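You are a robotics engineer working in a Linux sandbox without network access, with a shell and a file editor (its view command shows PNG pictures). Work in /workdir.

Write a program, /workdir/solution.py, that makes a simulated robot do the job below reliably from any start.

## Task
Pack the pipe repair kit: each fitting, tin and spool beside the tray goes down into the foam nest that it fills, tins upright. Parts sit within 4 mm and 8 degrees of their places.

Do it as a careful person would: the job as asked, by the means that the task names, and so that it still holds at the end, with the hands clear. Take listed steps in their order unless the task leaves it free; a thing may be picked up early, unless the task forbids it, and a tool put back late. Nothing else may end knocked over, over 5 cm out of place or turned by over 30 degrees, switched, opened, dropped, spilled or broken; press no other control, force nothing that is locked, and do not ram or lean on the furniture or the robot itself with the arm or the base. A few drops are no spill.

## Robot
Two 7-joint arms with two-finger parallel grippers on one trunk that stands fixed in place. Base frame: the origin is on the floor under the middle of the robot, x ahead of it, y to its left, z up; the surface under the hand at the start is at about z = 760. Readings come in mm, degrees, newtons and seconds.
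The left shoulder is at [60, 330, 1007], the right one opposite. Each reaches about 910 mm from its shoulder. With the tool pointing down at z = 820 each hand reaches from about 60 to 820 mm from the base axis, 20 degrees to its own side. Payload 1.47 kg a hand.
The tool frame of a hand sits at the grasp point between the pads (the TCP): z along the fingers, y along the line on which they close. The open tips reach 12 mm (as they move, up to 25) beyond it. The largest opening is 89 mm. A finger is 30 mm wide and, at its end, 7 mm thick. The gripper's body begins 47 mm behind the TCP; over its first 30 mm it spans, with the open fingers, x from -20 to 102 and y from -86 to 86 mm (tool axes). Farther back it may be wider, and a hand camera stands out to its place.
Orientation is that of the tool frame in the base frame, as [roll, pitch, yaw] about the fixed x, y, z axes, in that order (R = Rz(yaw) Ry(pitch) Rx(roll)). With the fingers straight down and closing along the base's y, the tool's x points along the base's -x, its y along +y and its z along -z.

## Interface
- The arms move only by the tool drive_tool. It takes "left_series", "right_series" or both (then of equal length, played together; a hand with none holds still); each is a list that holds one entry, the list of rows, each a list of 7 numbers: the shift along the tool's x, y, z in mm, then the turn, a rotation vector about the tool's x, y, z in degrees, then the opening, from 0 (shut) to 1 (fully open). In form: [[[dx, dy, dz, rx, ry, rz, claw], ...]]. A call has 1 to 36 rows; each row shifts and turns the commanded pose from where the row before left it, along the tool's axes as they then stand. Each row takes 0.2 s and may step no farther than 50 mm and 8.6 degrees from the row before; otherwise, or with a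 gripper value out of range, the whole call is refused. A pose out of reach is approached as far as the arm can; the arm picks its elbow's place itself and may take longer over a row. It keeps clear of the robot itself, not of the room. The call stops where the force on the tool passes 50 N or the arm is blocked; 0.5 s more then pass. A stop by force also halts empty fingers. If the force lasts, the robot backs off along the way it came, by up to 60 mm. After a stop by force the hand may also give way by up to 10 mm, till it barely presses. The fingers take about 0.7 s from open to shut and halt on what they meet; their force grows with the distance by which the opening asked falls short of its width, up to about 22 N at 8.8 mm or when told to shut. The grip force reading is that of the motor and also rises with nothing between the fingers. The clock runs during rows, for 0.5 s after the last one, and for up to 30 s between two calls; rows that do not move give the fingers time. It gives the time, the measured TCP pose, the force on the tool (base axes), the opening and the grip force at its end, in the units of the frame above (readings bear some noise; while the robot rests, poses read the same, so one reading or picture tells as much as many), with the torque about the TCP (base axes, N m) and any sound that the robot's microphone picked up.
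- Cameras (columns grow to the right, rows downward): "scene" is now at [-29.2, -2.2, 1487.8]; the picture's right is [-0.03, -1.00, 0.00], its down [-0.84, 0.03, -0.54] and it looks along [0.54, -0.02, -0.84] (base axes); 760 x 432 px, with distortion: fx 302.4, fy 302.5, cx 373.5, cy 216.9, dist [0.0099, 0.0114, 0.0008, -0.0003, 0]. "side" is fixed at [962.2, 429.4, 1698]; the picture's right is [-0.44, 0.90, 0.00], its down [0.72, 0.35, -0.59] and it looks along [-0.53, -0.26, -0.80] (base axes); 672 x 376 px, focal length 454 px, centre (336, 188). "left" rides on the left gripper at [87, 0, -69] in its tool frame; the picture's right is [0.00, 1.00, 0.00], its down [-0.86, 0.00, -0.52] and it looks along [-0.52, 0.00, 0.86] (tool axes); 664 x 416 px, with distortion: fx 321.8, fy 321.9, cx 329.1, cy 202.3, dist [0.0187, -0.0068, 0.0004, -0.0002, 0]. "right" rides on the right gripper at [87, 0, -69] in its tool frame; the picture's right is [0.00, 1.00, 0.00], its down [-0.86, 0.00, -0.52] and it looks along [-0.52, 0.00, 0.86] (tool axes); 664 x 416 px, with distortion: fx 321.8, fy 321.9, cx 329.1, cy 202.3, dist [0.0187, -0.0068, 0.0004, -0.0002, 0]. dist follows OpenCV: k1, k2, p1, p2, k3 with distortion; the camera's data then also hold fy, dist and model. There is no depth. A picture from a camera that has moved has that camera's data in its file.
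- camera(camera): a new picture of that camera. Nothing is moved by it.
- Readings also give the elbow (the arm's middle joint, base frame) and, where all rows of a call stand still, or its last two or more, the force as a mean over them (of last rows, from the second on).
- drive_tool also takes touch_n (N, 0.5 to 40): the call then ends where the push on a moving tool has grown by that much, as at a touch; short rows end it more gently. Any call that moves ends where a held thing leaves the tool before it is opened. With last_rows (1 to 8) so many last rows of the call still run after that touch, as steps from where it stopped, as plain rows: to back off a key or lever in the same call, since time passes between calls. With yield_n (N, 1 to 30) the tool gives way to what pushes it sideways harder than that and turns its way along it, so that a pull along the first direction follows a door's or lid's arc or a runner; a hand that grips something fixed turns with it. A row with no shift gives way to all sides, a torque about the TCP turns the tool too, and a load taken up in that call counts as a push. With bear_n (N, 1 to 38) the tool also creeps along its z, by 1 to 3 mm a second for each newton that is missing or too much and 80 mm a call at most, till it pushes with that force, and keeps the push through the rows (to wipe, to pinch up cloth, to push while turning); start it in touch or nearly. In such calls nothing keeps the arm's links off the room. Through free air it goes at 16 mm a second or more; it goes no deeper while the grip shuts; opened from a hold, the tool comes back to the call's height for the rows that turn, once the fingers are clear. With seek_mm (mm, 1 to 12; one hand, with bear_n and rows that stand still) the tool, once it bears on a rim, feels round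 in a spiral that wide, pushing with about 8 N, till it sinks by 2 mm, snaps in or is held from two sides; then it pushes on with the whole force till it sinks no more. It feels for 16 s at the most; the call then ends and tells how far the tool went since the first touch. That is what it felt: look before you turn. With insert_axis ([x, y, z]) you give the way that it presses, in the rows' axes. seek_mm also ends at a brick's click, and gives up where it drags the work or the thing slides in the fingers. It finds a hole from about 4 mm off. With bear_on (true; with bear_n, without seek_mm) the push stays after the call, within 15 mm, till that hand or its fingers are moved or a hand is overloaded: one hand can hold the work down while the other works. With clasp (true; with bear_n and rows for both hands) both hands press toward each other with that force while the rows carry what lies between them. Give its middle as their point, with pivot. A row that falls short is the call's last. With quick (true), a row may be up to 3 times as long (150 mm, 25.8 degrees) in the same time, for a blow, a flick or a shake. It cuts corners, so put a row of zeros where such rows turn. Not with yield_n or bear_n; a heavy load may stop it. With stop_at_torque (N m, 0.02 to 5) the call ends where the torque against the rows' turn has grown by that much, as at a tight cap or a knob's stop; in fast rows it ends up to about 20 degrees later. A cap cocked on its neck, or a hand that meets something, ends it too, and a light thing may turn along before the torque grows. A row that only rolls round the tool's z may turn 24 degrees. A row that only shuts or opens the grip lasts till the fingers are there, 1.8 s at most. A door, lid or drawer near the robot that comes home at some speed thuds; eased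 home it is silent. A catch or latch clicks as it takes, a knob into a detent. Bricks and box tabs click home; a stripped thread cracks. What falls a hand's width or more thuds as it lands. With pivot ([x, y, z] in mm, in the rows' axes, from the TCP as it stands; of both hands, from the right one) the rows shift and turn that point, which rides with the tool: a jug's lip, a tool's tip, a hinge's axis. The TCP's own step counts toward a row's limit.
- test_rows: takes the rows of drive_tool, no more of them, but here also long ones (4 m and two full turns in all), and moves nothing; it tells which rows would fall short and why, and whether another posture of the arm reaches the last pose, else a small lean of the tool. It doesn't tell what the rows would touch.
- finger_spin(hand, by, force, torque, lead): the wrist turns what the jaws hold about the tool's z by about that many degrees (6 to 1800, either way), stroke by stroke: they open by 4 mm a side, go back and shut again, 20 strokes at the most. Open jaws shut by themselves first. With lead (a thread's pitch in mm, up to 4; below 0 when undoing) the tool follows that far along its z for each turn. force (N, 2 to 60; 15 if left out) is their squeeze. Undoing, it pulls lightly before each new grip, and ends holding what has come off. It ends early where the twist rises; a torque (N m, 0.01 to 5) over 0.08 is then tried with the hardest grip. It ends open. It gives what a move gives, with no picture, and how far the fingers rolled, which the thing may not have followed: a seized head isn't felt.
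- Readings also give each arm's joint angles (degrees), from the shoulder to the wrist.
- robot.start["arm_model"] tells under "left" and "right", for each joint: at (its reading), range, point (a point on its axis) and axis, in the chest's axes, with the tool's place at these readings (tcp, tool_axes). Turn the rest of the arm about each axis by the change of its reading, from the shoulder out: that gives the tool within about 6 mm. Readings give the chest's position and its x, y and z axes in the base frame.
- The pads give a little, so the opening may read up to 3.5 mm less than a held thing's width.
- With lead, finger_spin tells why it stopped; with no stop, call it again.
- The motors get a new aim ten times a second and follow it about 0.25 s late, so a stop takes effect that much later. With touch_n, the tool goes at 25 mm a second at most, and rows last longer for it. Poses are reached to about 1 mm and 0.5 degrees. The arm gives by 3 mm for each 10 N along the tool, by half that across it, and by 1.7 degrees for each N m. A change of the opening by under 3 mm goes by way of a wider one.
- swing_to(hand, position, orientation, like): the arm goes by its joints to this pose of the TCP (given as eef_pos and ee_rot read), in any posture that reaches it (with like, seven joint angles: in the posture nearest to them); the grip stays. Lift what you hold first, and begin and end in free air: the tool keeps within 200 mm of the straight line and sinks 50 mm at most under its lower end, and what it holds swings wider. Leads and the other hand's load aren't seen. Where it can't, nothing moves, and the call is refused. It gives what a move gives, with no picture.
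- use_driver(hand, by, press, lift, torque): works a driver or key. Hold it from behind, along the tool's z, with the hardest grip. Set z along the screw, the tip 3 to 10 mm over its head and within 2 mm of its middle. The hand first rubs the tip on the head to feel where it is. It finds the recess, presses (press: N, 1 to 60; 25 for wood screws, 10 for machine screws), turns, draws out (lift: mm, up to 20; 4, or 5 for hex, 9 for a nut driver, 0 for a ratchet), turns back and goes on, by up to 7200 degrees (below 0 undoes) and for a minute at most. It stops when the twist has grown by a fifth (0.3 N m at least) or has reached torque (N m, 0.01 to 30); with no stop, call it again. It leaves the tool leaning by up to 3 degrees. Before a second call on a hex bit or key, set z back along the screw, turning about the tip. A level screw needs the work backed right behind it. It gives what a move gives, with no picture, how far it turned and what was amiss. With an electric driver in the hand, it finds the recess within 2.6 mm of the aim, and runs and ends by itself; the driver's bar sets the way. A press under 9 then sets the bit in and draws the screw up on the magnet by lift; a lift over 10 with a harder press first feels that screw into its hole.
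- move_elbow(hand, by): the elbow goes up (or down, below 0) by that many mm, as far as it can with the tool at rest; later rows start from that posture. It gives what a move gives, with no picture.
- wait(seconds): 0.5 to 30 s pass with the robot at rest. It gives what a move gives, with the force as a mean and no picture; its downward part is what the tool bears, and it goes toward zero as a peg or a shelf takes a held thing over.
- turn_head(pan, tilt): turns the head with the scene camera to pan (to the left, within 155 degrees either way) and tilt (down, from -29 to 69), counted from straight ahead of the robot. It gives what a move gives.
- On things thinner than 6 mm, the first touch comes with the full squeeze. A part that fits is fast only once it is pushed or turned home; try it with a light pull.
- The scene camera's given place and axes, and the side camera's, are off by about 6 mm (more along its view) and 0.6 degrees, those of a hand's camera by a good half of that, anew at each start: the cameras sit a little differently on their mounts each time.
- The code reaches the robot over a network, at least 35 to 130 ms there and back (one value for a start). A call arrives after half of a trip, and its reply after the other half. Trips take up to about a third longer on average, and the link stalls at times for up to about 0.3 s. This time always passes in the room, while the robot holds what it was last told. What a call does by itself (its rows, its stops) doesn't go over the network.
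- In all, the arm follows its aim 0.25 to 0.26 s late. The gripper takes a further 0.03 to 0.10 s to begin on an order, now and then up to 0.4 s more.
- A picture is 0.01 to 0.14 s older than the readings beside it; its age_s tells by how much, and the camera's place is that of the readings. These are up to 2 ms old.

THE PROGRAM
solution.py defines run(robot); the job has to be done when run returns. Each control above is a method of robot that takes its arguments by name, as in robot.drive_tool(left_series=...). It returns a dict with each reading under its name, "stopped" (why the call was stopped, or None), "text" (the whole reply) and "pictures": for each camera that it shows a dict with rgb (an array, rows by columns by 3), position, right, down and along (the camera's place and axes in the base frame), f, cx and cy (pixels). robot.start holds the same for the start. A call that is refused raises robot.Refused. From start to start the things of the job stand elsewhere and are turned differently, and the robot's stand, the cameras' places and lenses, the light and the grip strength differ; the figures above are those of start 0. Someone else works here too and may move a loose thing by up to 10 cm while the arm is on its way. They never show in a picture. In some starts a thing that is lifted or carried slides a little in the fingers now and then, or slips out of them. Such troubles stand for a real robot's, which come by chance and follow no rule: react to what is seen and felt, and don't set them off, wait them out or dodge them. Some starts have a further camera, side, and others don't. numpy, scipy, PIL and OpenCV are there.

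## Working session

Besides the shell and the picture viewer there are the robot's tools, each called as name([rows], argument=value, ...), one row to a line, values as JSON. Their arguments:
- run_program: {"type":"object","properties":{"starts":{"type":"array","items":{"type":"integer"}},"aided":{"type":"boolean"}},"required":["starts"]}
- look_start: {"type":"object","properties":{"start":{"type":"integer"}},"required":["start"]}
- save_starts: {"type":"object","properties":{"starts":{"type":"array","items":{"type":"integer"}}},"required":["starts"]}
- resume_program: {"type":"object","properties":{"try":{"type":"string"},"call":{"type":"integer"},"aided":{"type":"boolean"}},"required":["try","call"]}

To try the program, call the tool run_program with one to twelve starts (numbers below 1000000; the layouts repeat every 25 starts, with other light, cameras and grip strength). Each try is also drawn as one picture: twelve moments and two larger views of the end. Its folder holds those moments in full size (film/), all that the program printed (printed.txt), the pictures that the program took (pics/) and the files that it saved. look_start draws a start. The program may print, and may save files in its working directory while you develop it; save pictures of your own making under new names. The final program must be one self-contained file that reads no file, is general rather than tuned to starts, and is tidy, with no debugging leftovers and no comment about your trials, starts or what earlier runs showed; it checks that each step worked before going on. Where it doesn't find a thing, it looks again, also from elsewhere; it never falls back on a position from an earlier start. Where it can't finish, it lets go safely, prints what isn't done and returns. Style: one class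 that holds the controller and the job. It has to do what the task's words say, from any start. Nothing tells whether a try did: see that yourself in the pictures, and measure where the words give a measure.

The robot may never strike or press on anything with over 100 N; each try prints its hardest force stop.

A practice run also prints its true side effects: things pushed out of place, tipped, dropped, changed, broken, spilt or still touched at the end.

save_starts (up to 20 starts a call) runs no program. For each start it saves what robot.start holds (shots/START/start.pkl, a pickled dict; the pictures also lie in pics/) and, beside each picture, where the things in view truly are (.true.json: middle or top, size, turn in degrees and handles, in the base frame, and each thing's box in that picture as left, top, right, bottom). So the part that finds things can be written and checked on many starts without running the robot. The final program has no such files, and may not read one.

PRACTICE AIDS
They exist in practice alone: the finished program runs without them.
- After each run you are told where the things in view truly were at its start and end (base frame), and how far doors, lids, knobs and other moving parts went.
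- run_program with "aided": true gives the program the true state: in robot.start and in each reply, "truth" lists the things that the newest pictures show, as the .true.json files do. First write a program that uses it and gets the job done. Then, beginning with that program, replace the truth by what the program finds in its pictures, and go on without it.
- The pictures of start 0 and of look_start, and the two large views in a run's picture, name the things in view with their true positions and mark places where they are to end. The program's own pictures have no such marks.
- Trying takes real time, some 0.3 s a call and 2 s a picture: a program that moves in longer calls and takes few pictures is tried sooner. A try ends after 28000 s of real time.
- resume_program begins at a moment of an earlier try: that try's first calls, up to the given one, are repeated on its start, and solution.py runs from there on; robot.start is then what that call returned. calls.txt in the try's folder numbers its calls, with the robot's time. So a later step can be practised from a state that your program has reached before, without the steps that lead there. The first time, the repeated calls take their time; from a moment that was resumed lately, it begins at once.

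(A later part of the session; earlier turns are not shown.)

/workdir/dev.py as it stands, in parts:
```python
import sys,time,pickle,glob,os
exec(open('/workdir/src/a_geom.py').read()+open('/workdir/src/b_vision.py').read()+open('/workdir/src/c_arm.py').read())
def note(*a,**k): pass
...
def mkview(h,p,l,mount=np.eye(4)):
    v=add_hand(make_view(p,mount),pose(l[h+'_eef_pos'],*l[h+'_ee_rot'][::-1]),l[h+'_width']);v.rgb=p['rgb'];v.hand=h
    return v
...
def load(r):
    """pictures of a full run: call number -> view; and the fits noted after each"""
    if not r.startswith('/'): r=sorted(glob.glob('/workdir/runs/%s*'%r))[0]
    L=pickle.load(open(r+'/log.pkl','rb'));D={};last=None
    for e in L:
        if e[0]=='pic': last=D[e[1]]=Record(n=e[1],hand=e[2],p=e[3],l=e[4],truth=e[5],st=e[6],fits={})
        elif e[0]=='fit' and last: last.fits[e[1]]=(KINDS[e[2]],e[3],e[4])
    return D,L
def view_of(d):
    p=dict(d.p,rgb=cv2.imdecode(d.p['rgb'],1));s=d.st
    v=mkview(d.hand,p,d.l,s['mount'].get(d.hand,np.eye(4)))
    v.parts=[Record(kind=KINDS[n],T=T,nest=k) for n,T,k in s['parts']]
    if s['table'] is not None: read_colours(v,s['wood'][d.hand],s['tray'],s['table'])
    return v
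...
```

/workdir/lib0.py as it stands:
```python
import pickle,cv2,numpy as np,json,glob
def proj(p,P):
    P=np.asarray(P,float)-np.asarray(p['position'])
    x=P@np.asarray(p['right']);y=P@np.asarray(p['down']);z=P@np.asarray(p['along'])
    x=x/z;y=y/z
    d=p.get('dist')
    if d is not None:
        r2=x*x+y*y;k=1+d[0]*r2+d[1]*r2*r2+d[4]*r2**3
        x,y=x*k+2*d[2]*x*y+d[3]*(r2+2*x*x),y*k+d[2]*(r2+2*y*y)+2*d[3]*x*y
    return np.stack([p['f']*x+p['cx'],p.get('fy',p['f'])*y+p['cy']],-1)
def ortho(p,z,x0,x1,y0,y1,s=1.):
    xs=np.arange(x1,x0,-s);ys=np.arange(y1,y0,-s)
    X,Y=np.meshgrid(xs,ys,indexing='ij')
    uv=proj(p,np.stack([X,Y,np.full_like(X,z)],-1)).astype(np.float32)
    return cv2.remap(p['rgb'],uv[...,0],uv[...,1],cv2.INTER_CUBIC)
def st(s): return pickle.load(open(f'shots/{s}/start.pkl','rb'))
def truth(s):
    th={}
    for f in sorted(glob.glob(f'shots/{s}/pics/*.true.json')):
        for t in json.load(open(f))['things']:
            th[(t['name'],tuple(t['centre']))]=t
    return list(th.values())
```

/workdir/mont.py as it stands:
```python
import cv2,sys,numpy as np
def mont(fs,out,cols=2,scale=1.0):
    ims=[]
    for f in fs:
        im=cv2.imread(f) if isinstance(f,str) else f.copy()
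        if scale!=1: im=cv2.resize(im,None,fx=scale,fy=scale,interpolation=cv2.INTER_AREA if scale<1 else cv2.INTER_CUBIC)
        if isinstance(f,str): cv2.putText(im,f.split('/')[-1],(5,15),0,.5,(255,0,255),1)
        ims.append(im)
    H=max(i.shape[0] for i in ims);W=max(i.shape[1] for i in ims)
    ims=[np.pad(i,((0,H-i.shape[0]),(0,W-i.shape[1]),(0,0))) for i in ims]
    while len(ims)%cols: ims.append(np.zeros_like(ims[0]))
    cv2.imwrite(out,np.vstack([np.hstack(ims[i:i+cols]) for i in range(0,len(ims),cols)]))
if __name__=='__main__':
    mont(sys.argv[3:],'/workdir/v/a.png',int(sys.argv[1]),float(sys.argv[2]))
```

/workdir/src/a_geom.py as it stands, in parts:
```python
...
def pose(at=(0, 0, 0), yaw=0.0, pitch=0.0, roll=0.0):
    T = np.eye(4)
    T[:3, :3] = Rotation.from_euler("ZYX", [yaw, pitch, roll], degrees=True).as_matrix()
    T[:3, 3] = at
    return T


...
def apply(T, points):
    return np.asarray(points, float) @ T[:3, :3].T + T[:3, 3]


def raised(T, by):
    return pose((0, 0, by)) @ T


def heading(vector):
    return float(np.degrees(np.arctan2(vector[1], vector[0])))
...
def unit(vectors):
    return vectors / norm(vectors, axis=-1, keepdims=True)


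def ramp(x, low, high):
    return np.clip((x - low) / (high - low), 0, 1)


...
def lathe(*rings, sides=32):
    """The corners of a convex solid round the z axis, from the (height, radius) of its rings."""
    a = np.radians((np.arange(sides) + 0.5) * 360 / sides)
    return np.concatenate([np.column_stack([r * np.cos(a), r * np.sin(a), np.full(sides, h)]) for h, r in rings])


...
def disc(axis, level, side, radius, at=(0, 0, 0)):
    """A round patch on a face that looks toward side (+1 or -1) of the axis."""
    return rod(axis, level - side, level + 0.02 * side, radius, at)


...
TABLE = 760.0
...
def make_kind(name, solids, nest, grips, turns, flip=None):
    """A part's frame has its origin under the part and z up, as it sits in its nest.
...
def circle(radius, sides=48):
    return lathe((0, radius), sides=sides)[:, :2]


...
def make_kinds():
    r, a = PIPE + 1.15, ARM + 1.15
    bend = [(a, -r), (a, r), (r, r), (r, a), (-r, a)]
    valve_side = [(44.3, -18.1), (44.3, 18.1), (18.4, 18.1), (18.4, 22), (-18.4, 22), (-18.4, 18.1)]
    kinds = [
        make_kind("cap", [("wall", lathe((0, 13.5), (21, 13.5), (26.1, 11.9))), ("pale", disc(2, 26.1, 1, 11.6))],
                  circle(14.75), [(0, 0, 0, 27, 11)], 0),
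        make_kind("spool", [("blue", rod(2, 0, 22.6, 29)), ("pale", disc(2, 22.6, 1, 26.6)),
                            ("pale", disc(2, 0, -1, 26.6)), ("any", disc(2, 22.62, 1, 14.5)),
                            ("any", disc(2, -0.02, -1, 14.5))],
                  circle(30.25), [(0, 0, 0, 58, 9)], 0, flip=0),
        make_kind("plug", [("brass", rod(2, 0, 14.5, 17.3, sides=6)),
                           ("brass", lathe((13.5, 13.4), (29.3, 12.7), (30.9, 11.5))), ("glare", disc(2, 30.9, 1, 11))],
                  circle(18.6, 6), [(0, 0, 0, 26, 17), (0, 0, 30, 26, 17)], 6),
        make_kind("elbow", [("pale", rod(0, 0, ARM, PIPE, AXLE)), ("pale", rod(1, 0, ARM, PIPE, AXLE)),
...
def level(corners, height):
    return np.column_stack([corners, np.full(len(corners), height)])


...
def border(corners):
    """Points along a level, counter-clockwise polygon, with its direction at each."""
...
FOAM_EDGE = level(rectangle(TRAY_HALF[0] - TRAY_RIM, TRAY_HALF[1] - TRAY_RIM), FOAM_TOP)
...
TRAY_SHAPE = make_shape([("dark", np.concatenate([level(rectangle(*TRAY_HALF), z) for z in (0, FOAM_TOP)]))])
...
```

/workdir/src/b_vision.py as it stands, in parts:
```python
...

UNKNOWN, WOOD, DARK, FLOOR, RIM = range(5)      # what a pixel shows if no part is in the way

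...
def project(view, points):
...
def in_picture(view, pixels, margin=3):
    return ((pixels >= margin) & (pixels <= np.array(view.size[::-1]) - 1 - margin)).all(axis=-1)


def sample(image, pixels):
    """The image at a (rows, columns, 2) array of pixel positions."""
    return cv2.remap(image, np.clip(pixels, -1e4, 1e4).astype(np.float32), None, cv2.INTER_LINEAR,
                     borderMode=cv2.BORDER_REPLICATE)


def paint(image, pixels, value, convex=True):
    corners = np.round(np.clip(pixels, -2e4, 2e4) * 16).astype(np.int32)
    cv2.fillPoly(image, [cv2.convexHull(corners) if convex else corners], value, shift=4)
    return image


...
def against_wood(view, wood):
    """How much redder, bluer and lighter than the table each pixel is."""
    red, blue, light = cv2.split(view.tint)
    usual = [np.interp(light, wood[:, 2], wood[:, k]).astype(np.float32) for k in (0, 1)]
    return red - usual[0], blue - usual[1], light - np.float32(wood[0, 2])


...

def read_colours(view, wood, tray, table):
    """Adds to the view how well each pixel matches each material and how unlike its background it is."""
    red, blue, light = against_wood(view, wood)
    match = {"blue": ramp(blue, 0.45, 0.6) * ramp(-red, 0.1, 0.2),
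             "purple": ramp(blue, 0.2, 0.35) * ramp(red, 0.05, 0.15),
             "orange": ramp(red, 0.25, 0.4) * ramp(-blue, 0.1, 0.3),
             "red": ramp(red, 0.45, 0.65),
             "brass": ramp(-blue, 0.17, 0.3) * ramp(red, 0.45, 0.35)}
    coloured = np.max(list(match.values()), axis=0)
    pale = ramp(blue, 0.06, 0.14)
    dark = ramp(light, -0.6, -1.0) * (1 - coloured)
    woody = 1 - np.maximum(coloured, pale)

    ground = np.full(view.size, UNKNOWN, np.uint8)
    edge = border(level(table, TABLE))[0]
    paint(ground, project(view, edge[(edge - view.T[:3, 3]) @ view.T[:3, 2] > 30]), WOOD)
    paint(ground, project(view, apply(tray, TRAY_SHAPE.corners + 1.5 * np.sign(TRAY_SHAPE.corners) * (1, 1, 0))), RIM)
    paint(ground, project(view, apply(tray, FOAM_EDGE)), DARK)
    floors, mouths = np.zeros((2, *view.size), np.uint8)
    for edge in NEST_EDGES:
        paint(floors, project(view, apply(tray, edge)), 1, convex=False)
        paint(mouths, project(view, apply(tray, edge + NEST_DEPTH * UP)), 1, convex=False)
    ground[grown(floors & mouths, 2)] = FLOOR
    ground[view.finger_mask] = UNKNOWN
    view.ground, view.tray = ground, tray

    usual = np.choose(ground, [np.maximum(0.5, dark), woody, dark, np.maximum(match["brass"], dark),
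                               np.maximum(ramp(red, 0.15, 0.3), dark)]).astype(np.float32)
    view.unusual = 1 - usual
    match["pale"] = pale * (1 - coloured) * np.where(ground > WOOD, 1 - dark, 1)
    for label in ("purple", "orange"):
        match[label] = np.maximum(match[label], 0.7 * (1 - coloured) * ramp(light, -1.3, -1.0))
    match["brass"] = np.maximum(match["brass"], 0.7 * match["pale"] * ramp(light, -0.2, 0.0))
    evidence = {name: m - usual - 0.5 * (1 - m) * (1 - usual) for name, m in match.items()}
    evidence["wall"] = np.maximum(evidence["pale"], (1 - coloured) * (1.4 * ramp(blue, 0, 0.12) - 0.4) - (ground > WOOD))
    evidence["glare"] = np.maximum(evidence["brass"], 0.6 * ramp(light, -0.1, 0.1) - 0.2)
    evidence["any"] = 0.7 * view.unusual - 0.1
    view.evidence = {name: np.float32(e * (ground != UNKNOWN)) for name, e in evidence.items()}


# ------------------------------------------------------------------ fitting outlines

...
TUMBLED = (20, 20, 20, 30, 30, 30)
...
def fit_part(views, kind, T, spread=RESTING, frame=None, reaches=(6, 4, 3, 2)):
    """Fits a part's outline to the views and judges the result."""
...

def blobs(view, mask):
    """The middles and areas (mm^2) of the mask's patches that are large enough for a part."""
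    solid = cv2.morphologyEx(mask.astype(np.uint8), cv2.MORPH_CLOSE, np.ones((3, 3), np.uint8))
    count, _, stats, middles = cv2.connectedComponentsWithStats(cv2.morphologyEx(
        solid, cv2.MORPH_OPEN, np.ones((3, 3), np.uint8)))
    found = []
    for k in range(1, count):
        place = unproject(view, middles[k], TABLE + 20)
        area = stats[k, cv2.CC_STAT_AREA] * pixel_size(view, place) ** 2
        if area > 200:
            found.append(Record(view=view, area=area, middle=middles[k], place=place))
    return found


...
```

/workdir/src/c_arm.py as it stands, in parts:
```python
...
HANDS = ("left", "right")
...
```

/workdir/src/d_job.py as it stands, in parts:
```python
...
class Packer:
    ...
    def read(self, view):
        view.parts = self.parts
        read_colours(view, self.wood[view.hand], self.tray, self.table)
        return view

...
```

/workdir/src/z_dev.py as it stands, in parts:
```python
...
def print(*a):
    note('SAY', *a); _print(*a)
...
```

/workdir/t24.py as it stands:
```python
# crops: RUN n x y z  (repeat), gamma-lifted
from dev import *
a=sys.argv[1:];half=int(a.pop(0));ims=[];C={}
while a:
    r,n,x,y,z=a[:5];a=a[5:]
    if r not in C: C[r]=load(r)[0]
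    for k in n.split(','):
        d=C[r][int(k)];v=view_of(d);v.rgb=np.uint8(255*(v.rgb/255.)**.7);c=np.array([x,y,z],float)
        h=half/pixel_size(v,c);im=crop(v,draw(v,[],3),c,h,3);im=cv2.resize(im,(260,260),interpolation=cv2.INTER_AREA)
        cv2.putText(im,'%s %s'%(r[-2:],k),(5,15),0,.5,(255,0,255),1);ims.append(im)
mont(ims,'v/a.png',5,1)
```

View /workdir/v/a.png

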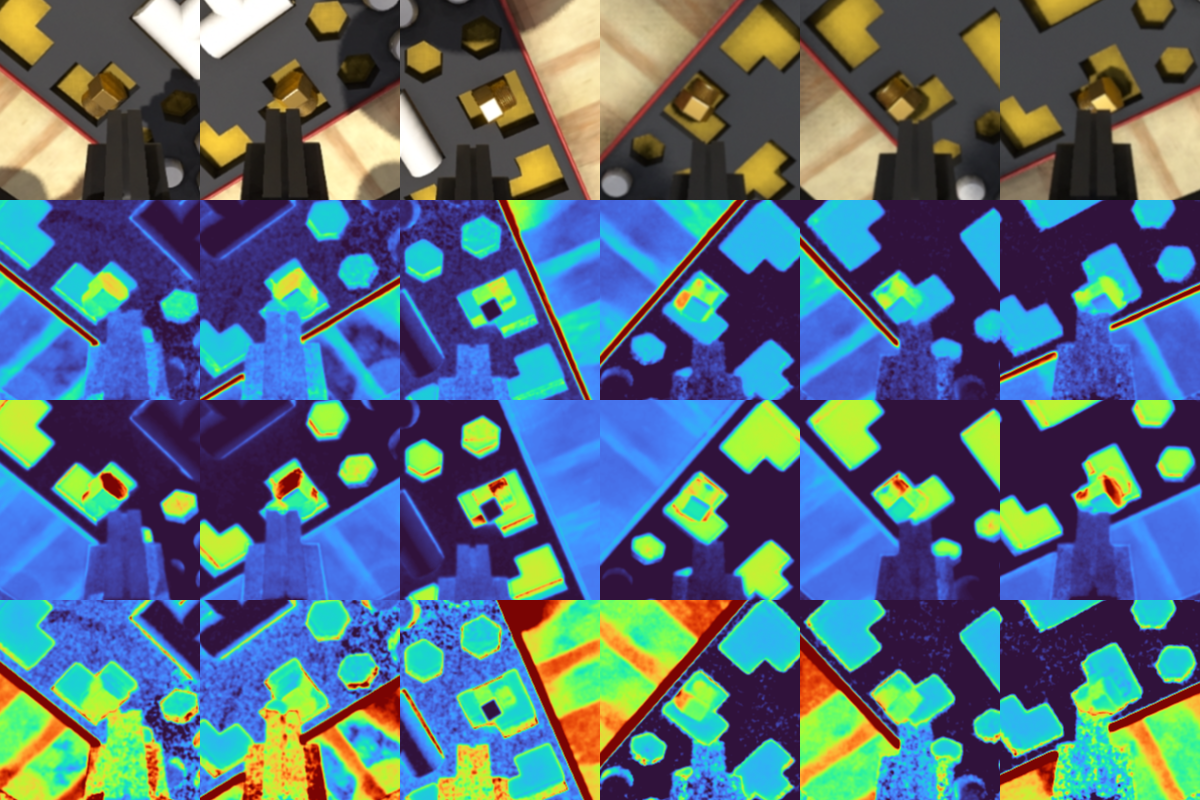

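```bash
cd /workdir && python t24.py 25 013_start17 133,135,137 372 -84.3 795.3 013_start15 146,148,150 422.3 -77.5 783.6 013_start20 84,86,88 371.4 -126.8 787.1 013_start17 98 391.7 -62.5 788.8 && cat > t26.py <<'E'
from dev import *
for r in sorted(glob.glob('runs/01[123]_*')):
    D,L=load('/workdir/'+r);ns=sorted(D);s=D[ns[13]].st;o=[]
    for h in HANDS:
        vs=[mkview(h,dict(D[n].p,rgb=cv2.imdecode(D[n].p['rgb'],1)),D[n].l,s['mount'][h]) for n in ns[:12] if D[n].hand==h]
        for v in vs: read_colours(v,s['wood'][h],s['tray'],s['table'])
        t=np.concatenate([v.tint[(v.ground==FLOOR)&(v.tint[...,1]<-.7)] for v in vs]);t=t[t[:,2].argsort()];n=len(t)
        w=s['wood'][h][0]
        o.append('%s %s %s'%(np.median(t[int(.05*n):int(.15*n)],0)-w,np.median(t[int(.6*n):],0)-w,np.percentile(t[:,0]-w[0],[90,98])))
    print(r[5:],*o)
E
python t26.py
```

```text
011_start3 [ 0.09 -0.78 -1.4 ] [ 0.09 -0.87 -0.12] [0.11 0.12] [ 0.09 -0.79 -1.38] [ 0.08 -0.87 -0.09] [0.11 0.12]
011_start5 [ 0.12 -0.89 -1.89] [ 0.08 -0.87 -0.11] [0.13 0.17] [ 0.13 -0.89 -1.85] [ 0.08 -0.86 -0.07] [0.13 0.18]
012_start11 [ 0.14 -0.92 -1.57] [ 0.09 -0.89 -0.09] [0.15 0.2 ] [ 0.15 -0.92 -1.77] [ 0.09 -0.89 -0.06] [0.15 0.21]
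012_start12 [ 0.08 -0.78 -1.36] [ 0.08 -0.86 -0.12] [0.1  0.11] [ 0.09 -0.79 -1.36] [ 0.08 -0.86 -0.08] [0.1  0.12]
012_start14 [ 0.11 -0.83 -1.72] [ 0.08 -0.87 -0.12] [0.12 0.15] [ 0.12 -0.87 -1.74] [ 0.09 -0.88 -0.15] [0.13 0.17]
012_start6 [ 0.13 -0.92 -1.73] [ 0.09 -0.87 -0.07] [0.13 0.18] [ 0.15 -0.95 -1.81] [ 0.09 -0.9  -0.1 ] [0.15 0.2 ]
012_start8 [ 0.13 -0.93 -1.74] [ 0.09 -0.87 -0.1 ] [0.13 0.19] [ 0.14 -0.91 -1.83] [ 0.08 -0.88 -0.05] [0.13 0.2 ]
012_start9 [ 0.12 -0.82 -1.92] [ 0.07 -0.86 -0.1 ] [0.13 0.17] [ 0.11 -0.82 -1.9 ] [ 0.07 -0.81 -0.14] [0.12 0.16]
013_start15 [ 0.15 -0.92 -1.73] [ 0.1  -0.89 -0.11] [0.15 0.2 ] [ 0.14 -0.92 -1.72] [ 0.09 -0.89 -0.04] [0.14 0.19]
013_start17 [ 0.14 -0.93 -1.71] [ 0.09 -0.86 -0.09] [0.14 0.19] [ 0.15 -0.94 -1.71] [ 0.08 -0.84 -0.05] [0.14 0.19]
013_start18 [ 0.09 -0.81 -1.52] [ 0.07 -0.85 -0.08] [0.09 0.12] [ 0.1  -0.83 -1.43] [ 0.08 -0.86 -0.09] [0.1  0.12]
013_start20 [ 0.11 -0.77 -1.55] [ 0.08 -0.86 -0.15] [0.12 0.15] [ 0.1  -0.77 -1.51] [ 0.07 -0.86 -0.07] [0.1  0.13]
013_start21 [ 0.12 -0.84 -1.85] [ 0.08 -0.87 -0.11] [0.13 0.16] [ 0.1  -0.85 -1.79] [ 0.07 -0.85 -0.09] [0.1  0.14]
013_start22 [ 0.12 -0.86 -1.77] [ 0.08 -0.87 -0.09] [0.12 0.16] [ 0.1  -0.85 -1.62] [ 0.08 -0.86 -0.05] [0.1  0.13]
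```

View /workdir/v/a.png

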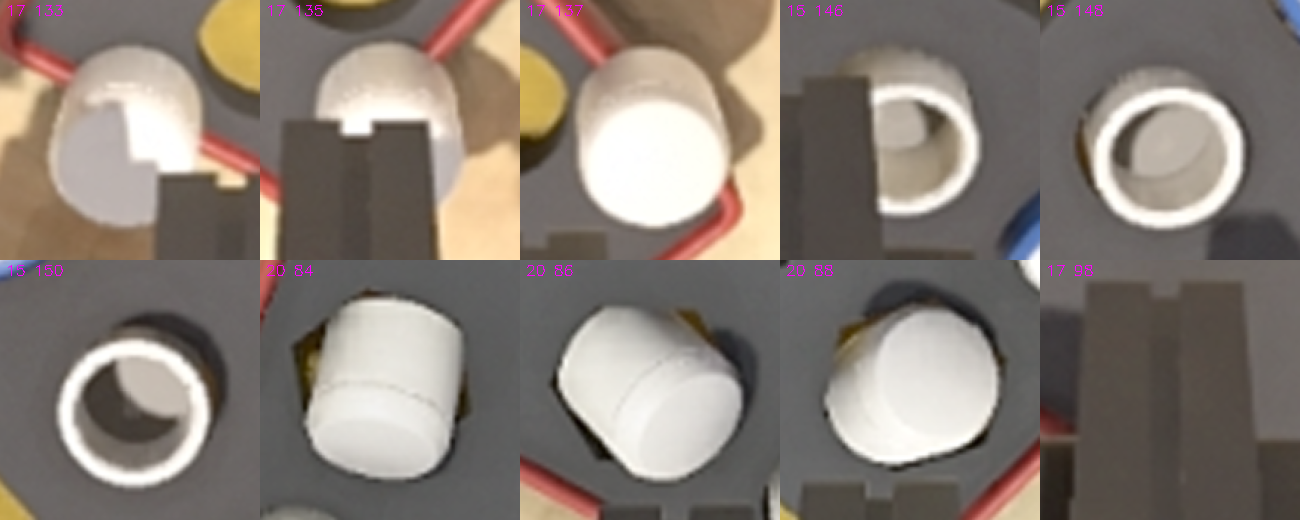

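```bash
cd /workdir && rm -rf src_v2 && cp -r src src_v2 && python - <<'E'
p='src/a_geom.py';s=open(p).read()
s=s.replace("""def raised(T, by):
    return pose((0, 0, by)) @ T
""","""def raised(T, by):
    T = T.copy()
    T[2, 3] += by
    return T
""")
s=s.replace("""        make_kind("cap", [("wall", lathe((0, 13.5), (21, 13.5), (26.1, 11.9))), ("pale", disc(2, 26.1, 1, 11.6))],
                  circle(14.75), [(0, 0, 0, 27, 11)], 0),""","""        make_kind("cap", [("wall", lathe((0, 13.5), (21, 13.5), (26.1, 11.9))), ("pale", disc(2, 26.1, 1, 11.6)),
                          ("any", disc(2, 0, -1, 10.7))], circle(14.75), [(0, 0, 0, 27, 11)], 0),""")
open(p,'w').write(s)

p='src/b_vision.py';s=open(p).read()
s=s.replace("UNKNOWN, WOOD, DARK, FLOOR, RIM = range(5)      #","UNKNOWN, WOOD, FOAM, RIM = range(4)      #")
a=s.index("def read_colours");b=s.index("# ------------------------------------------------------------------ fitting outlines")
s=s[:a]+'''def read_colours(view, wood, tray, table):
    """Adds to the view how well each pixel matches each material and how unlike its background it is."""
    ground = np.full(view.size, UNKNOWN, np.uint8)
    edge = border(level(table, TABLE))[0]
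    paint(ground, project(view, edge[(edge - view.T[:3, 3]) @ view.T[:3, 2] > 30]), WOOD)
    paint(ground, project(view, apply(tray, TRAY_SHAPE.corners + 1.5 * np.sign(TRAY_SHAPE.corners) * (1, 1, 0))), RIM)
    paint(ground, project(view, apply(tray, FOAM_EDGE)), FOAM)
    ground[view.finger_mask] = UNKNOWN
    view.ground, view.tray = ground, tray

    red, blue, light = against_wood(view, wood)
    yellow = ramp(red + 0.04 * light, 0.19, 0.13) * ramp(-blue, 0.45, 0.65) * (ground == FOAM)
    match = {"blue": ramp(blue, 0.45, 0.6) * ramp(-red, 0.1, 0.2),
             "purple": ramp(blue, 0.2, 0.35) * ramp(red, 0.05, 0.15),
             "orange": ramp(red, 0.25, 0.4) * ramp(-blue, 0.1, 0.3),
             "red": ramp(red, 0.45, 0.65),
             "brass": ramp(-blue, 0.17, 0.3) * ramp(red, 0.45, 0.35) * (1 - yellow)}
    coloured = np.max(list(match.values()), axis=0) * ramp(light, -2.6, -2.0)
    pale = ramp(blue, 0.06, 0.14)
    dark = ramp(light, -0.6, -1.0) * (1 - coloured)
    usual = np.choose(ground, [np.maximum(0.5, dark), 1 - np.maximum(coloured, pale), np.maximum(yellow, dark),
                               np.maximum(ramp(red, 0.15, 0.3), dark)]).astype(np.float32)
    view.unusual = 1 - usual
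    match["pale"] = pale * (1 - coloured) * np.where(ground > WOOD, 1 - dark, 1)
    plain = (1 - coloured) * (1 - yellow)
    for label in ("purple", "orange"):
        match[label] = np.maximum(match[label], 0.7 * plain * ramp(light, -1.3, -1.0))
    match["brass"] = np.maximum(match["brass"], 0.7 * match["pale"] * ramp(light, -0.2, 0.0))
    evidence = {name: m - usual - 0.5 * (1 - m) * (1 - usual) for name, m in match.items()}
    evidence["wall"] = np.maximum(evidence["pale"], plain * (1.4 * ramp(blue, 0, 0.12) - 0.4) - (ground > WOOD))
    evidence["glare"] = np.maximum(evidence["brass"], 0.6 * ramp(light, -0.1, 0.1) - 0.2 - yellow)
    evidence["any"] = 0.7 * view.unusual - 0.1
    view.evidence = {name: np.float32(e * (ground != UNKNOWN)) for name, e in evidence.items()}


'''+s[b:]
s=s.replace('''def blobs(view, mask):''','''def right_way_round(views, cap):
    """The fit of a cap, turned over if the other end is the open one: there the rim is lighter than what it rings."""
    kind, votes = cap.kind, 0.0
    for view, (height, side) in product(views, ((0, -1), (kind.height, 1))):
        pixels = project(view, apply(cap.T, [lathe((height, radius)) for radius in (12.1, 8.5)]))
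        facing = side * cap.T[:3, 2] @ unit(view.T[:3, 3] - apply(cap.T, (0, 0, height)))
        seen = (in_picture(view, pixels) & (sample(np.float32(view.finger_mask), pixels) == 0)).all(axis=0)
        if facing > 0.3 and seen.mean() > 0.5:
            rim, inside = sample(view.tint, pixels)[:, seen, 2]
            votes += side * facing * (ramp(np.median(rim - inside), 0.0, 0.16) - 0.5)
            note("end", side, facing, float(np.median(rim - inside)))
    return fit_part(views, kind, cap.T @ pose((0, 0, kind.height), roll=180), TUMBLED, reaches=(3, 2)) if votes > 0 else cap


def blobs(view, mask):''')
open(p,'w').write(s)
E
cat > t27.py <<'E'
from dev import *
ims=[]
for r,ns in (('013_start17',(338,342,137)),('013_start18',(127,282,539)),('013_start21',(244,354,150)),('012_start11',(182,209,316))):
    D,L=load(r)
    for n in ns:
        n=min(D,key=lambda k:abs(k-n));v=view_of(D[n])
        im=np.ascontiguousarray(v.rgb[...,::-1]).copy();m=(v.unusual>.5)&(v.ground>0)
        m=cv2.morphologyEx(m.astype(np.uint8),cv2.MORPH_OPEN,np.ones((3,3),np.uint8))>0
        im[m]=im[m]*.5+np.array([127,0,127]);ims.append(cv2.resize(im,None,fx=.66,fy=.66,interpolation=cv2.INTER_AREA))
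mont(ims,'v/a.png',3,1)
E
python t27.py
```

```text
(no output)
```

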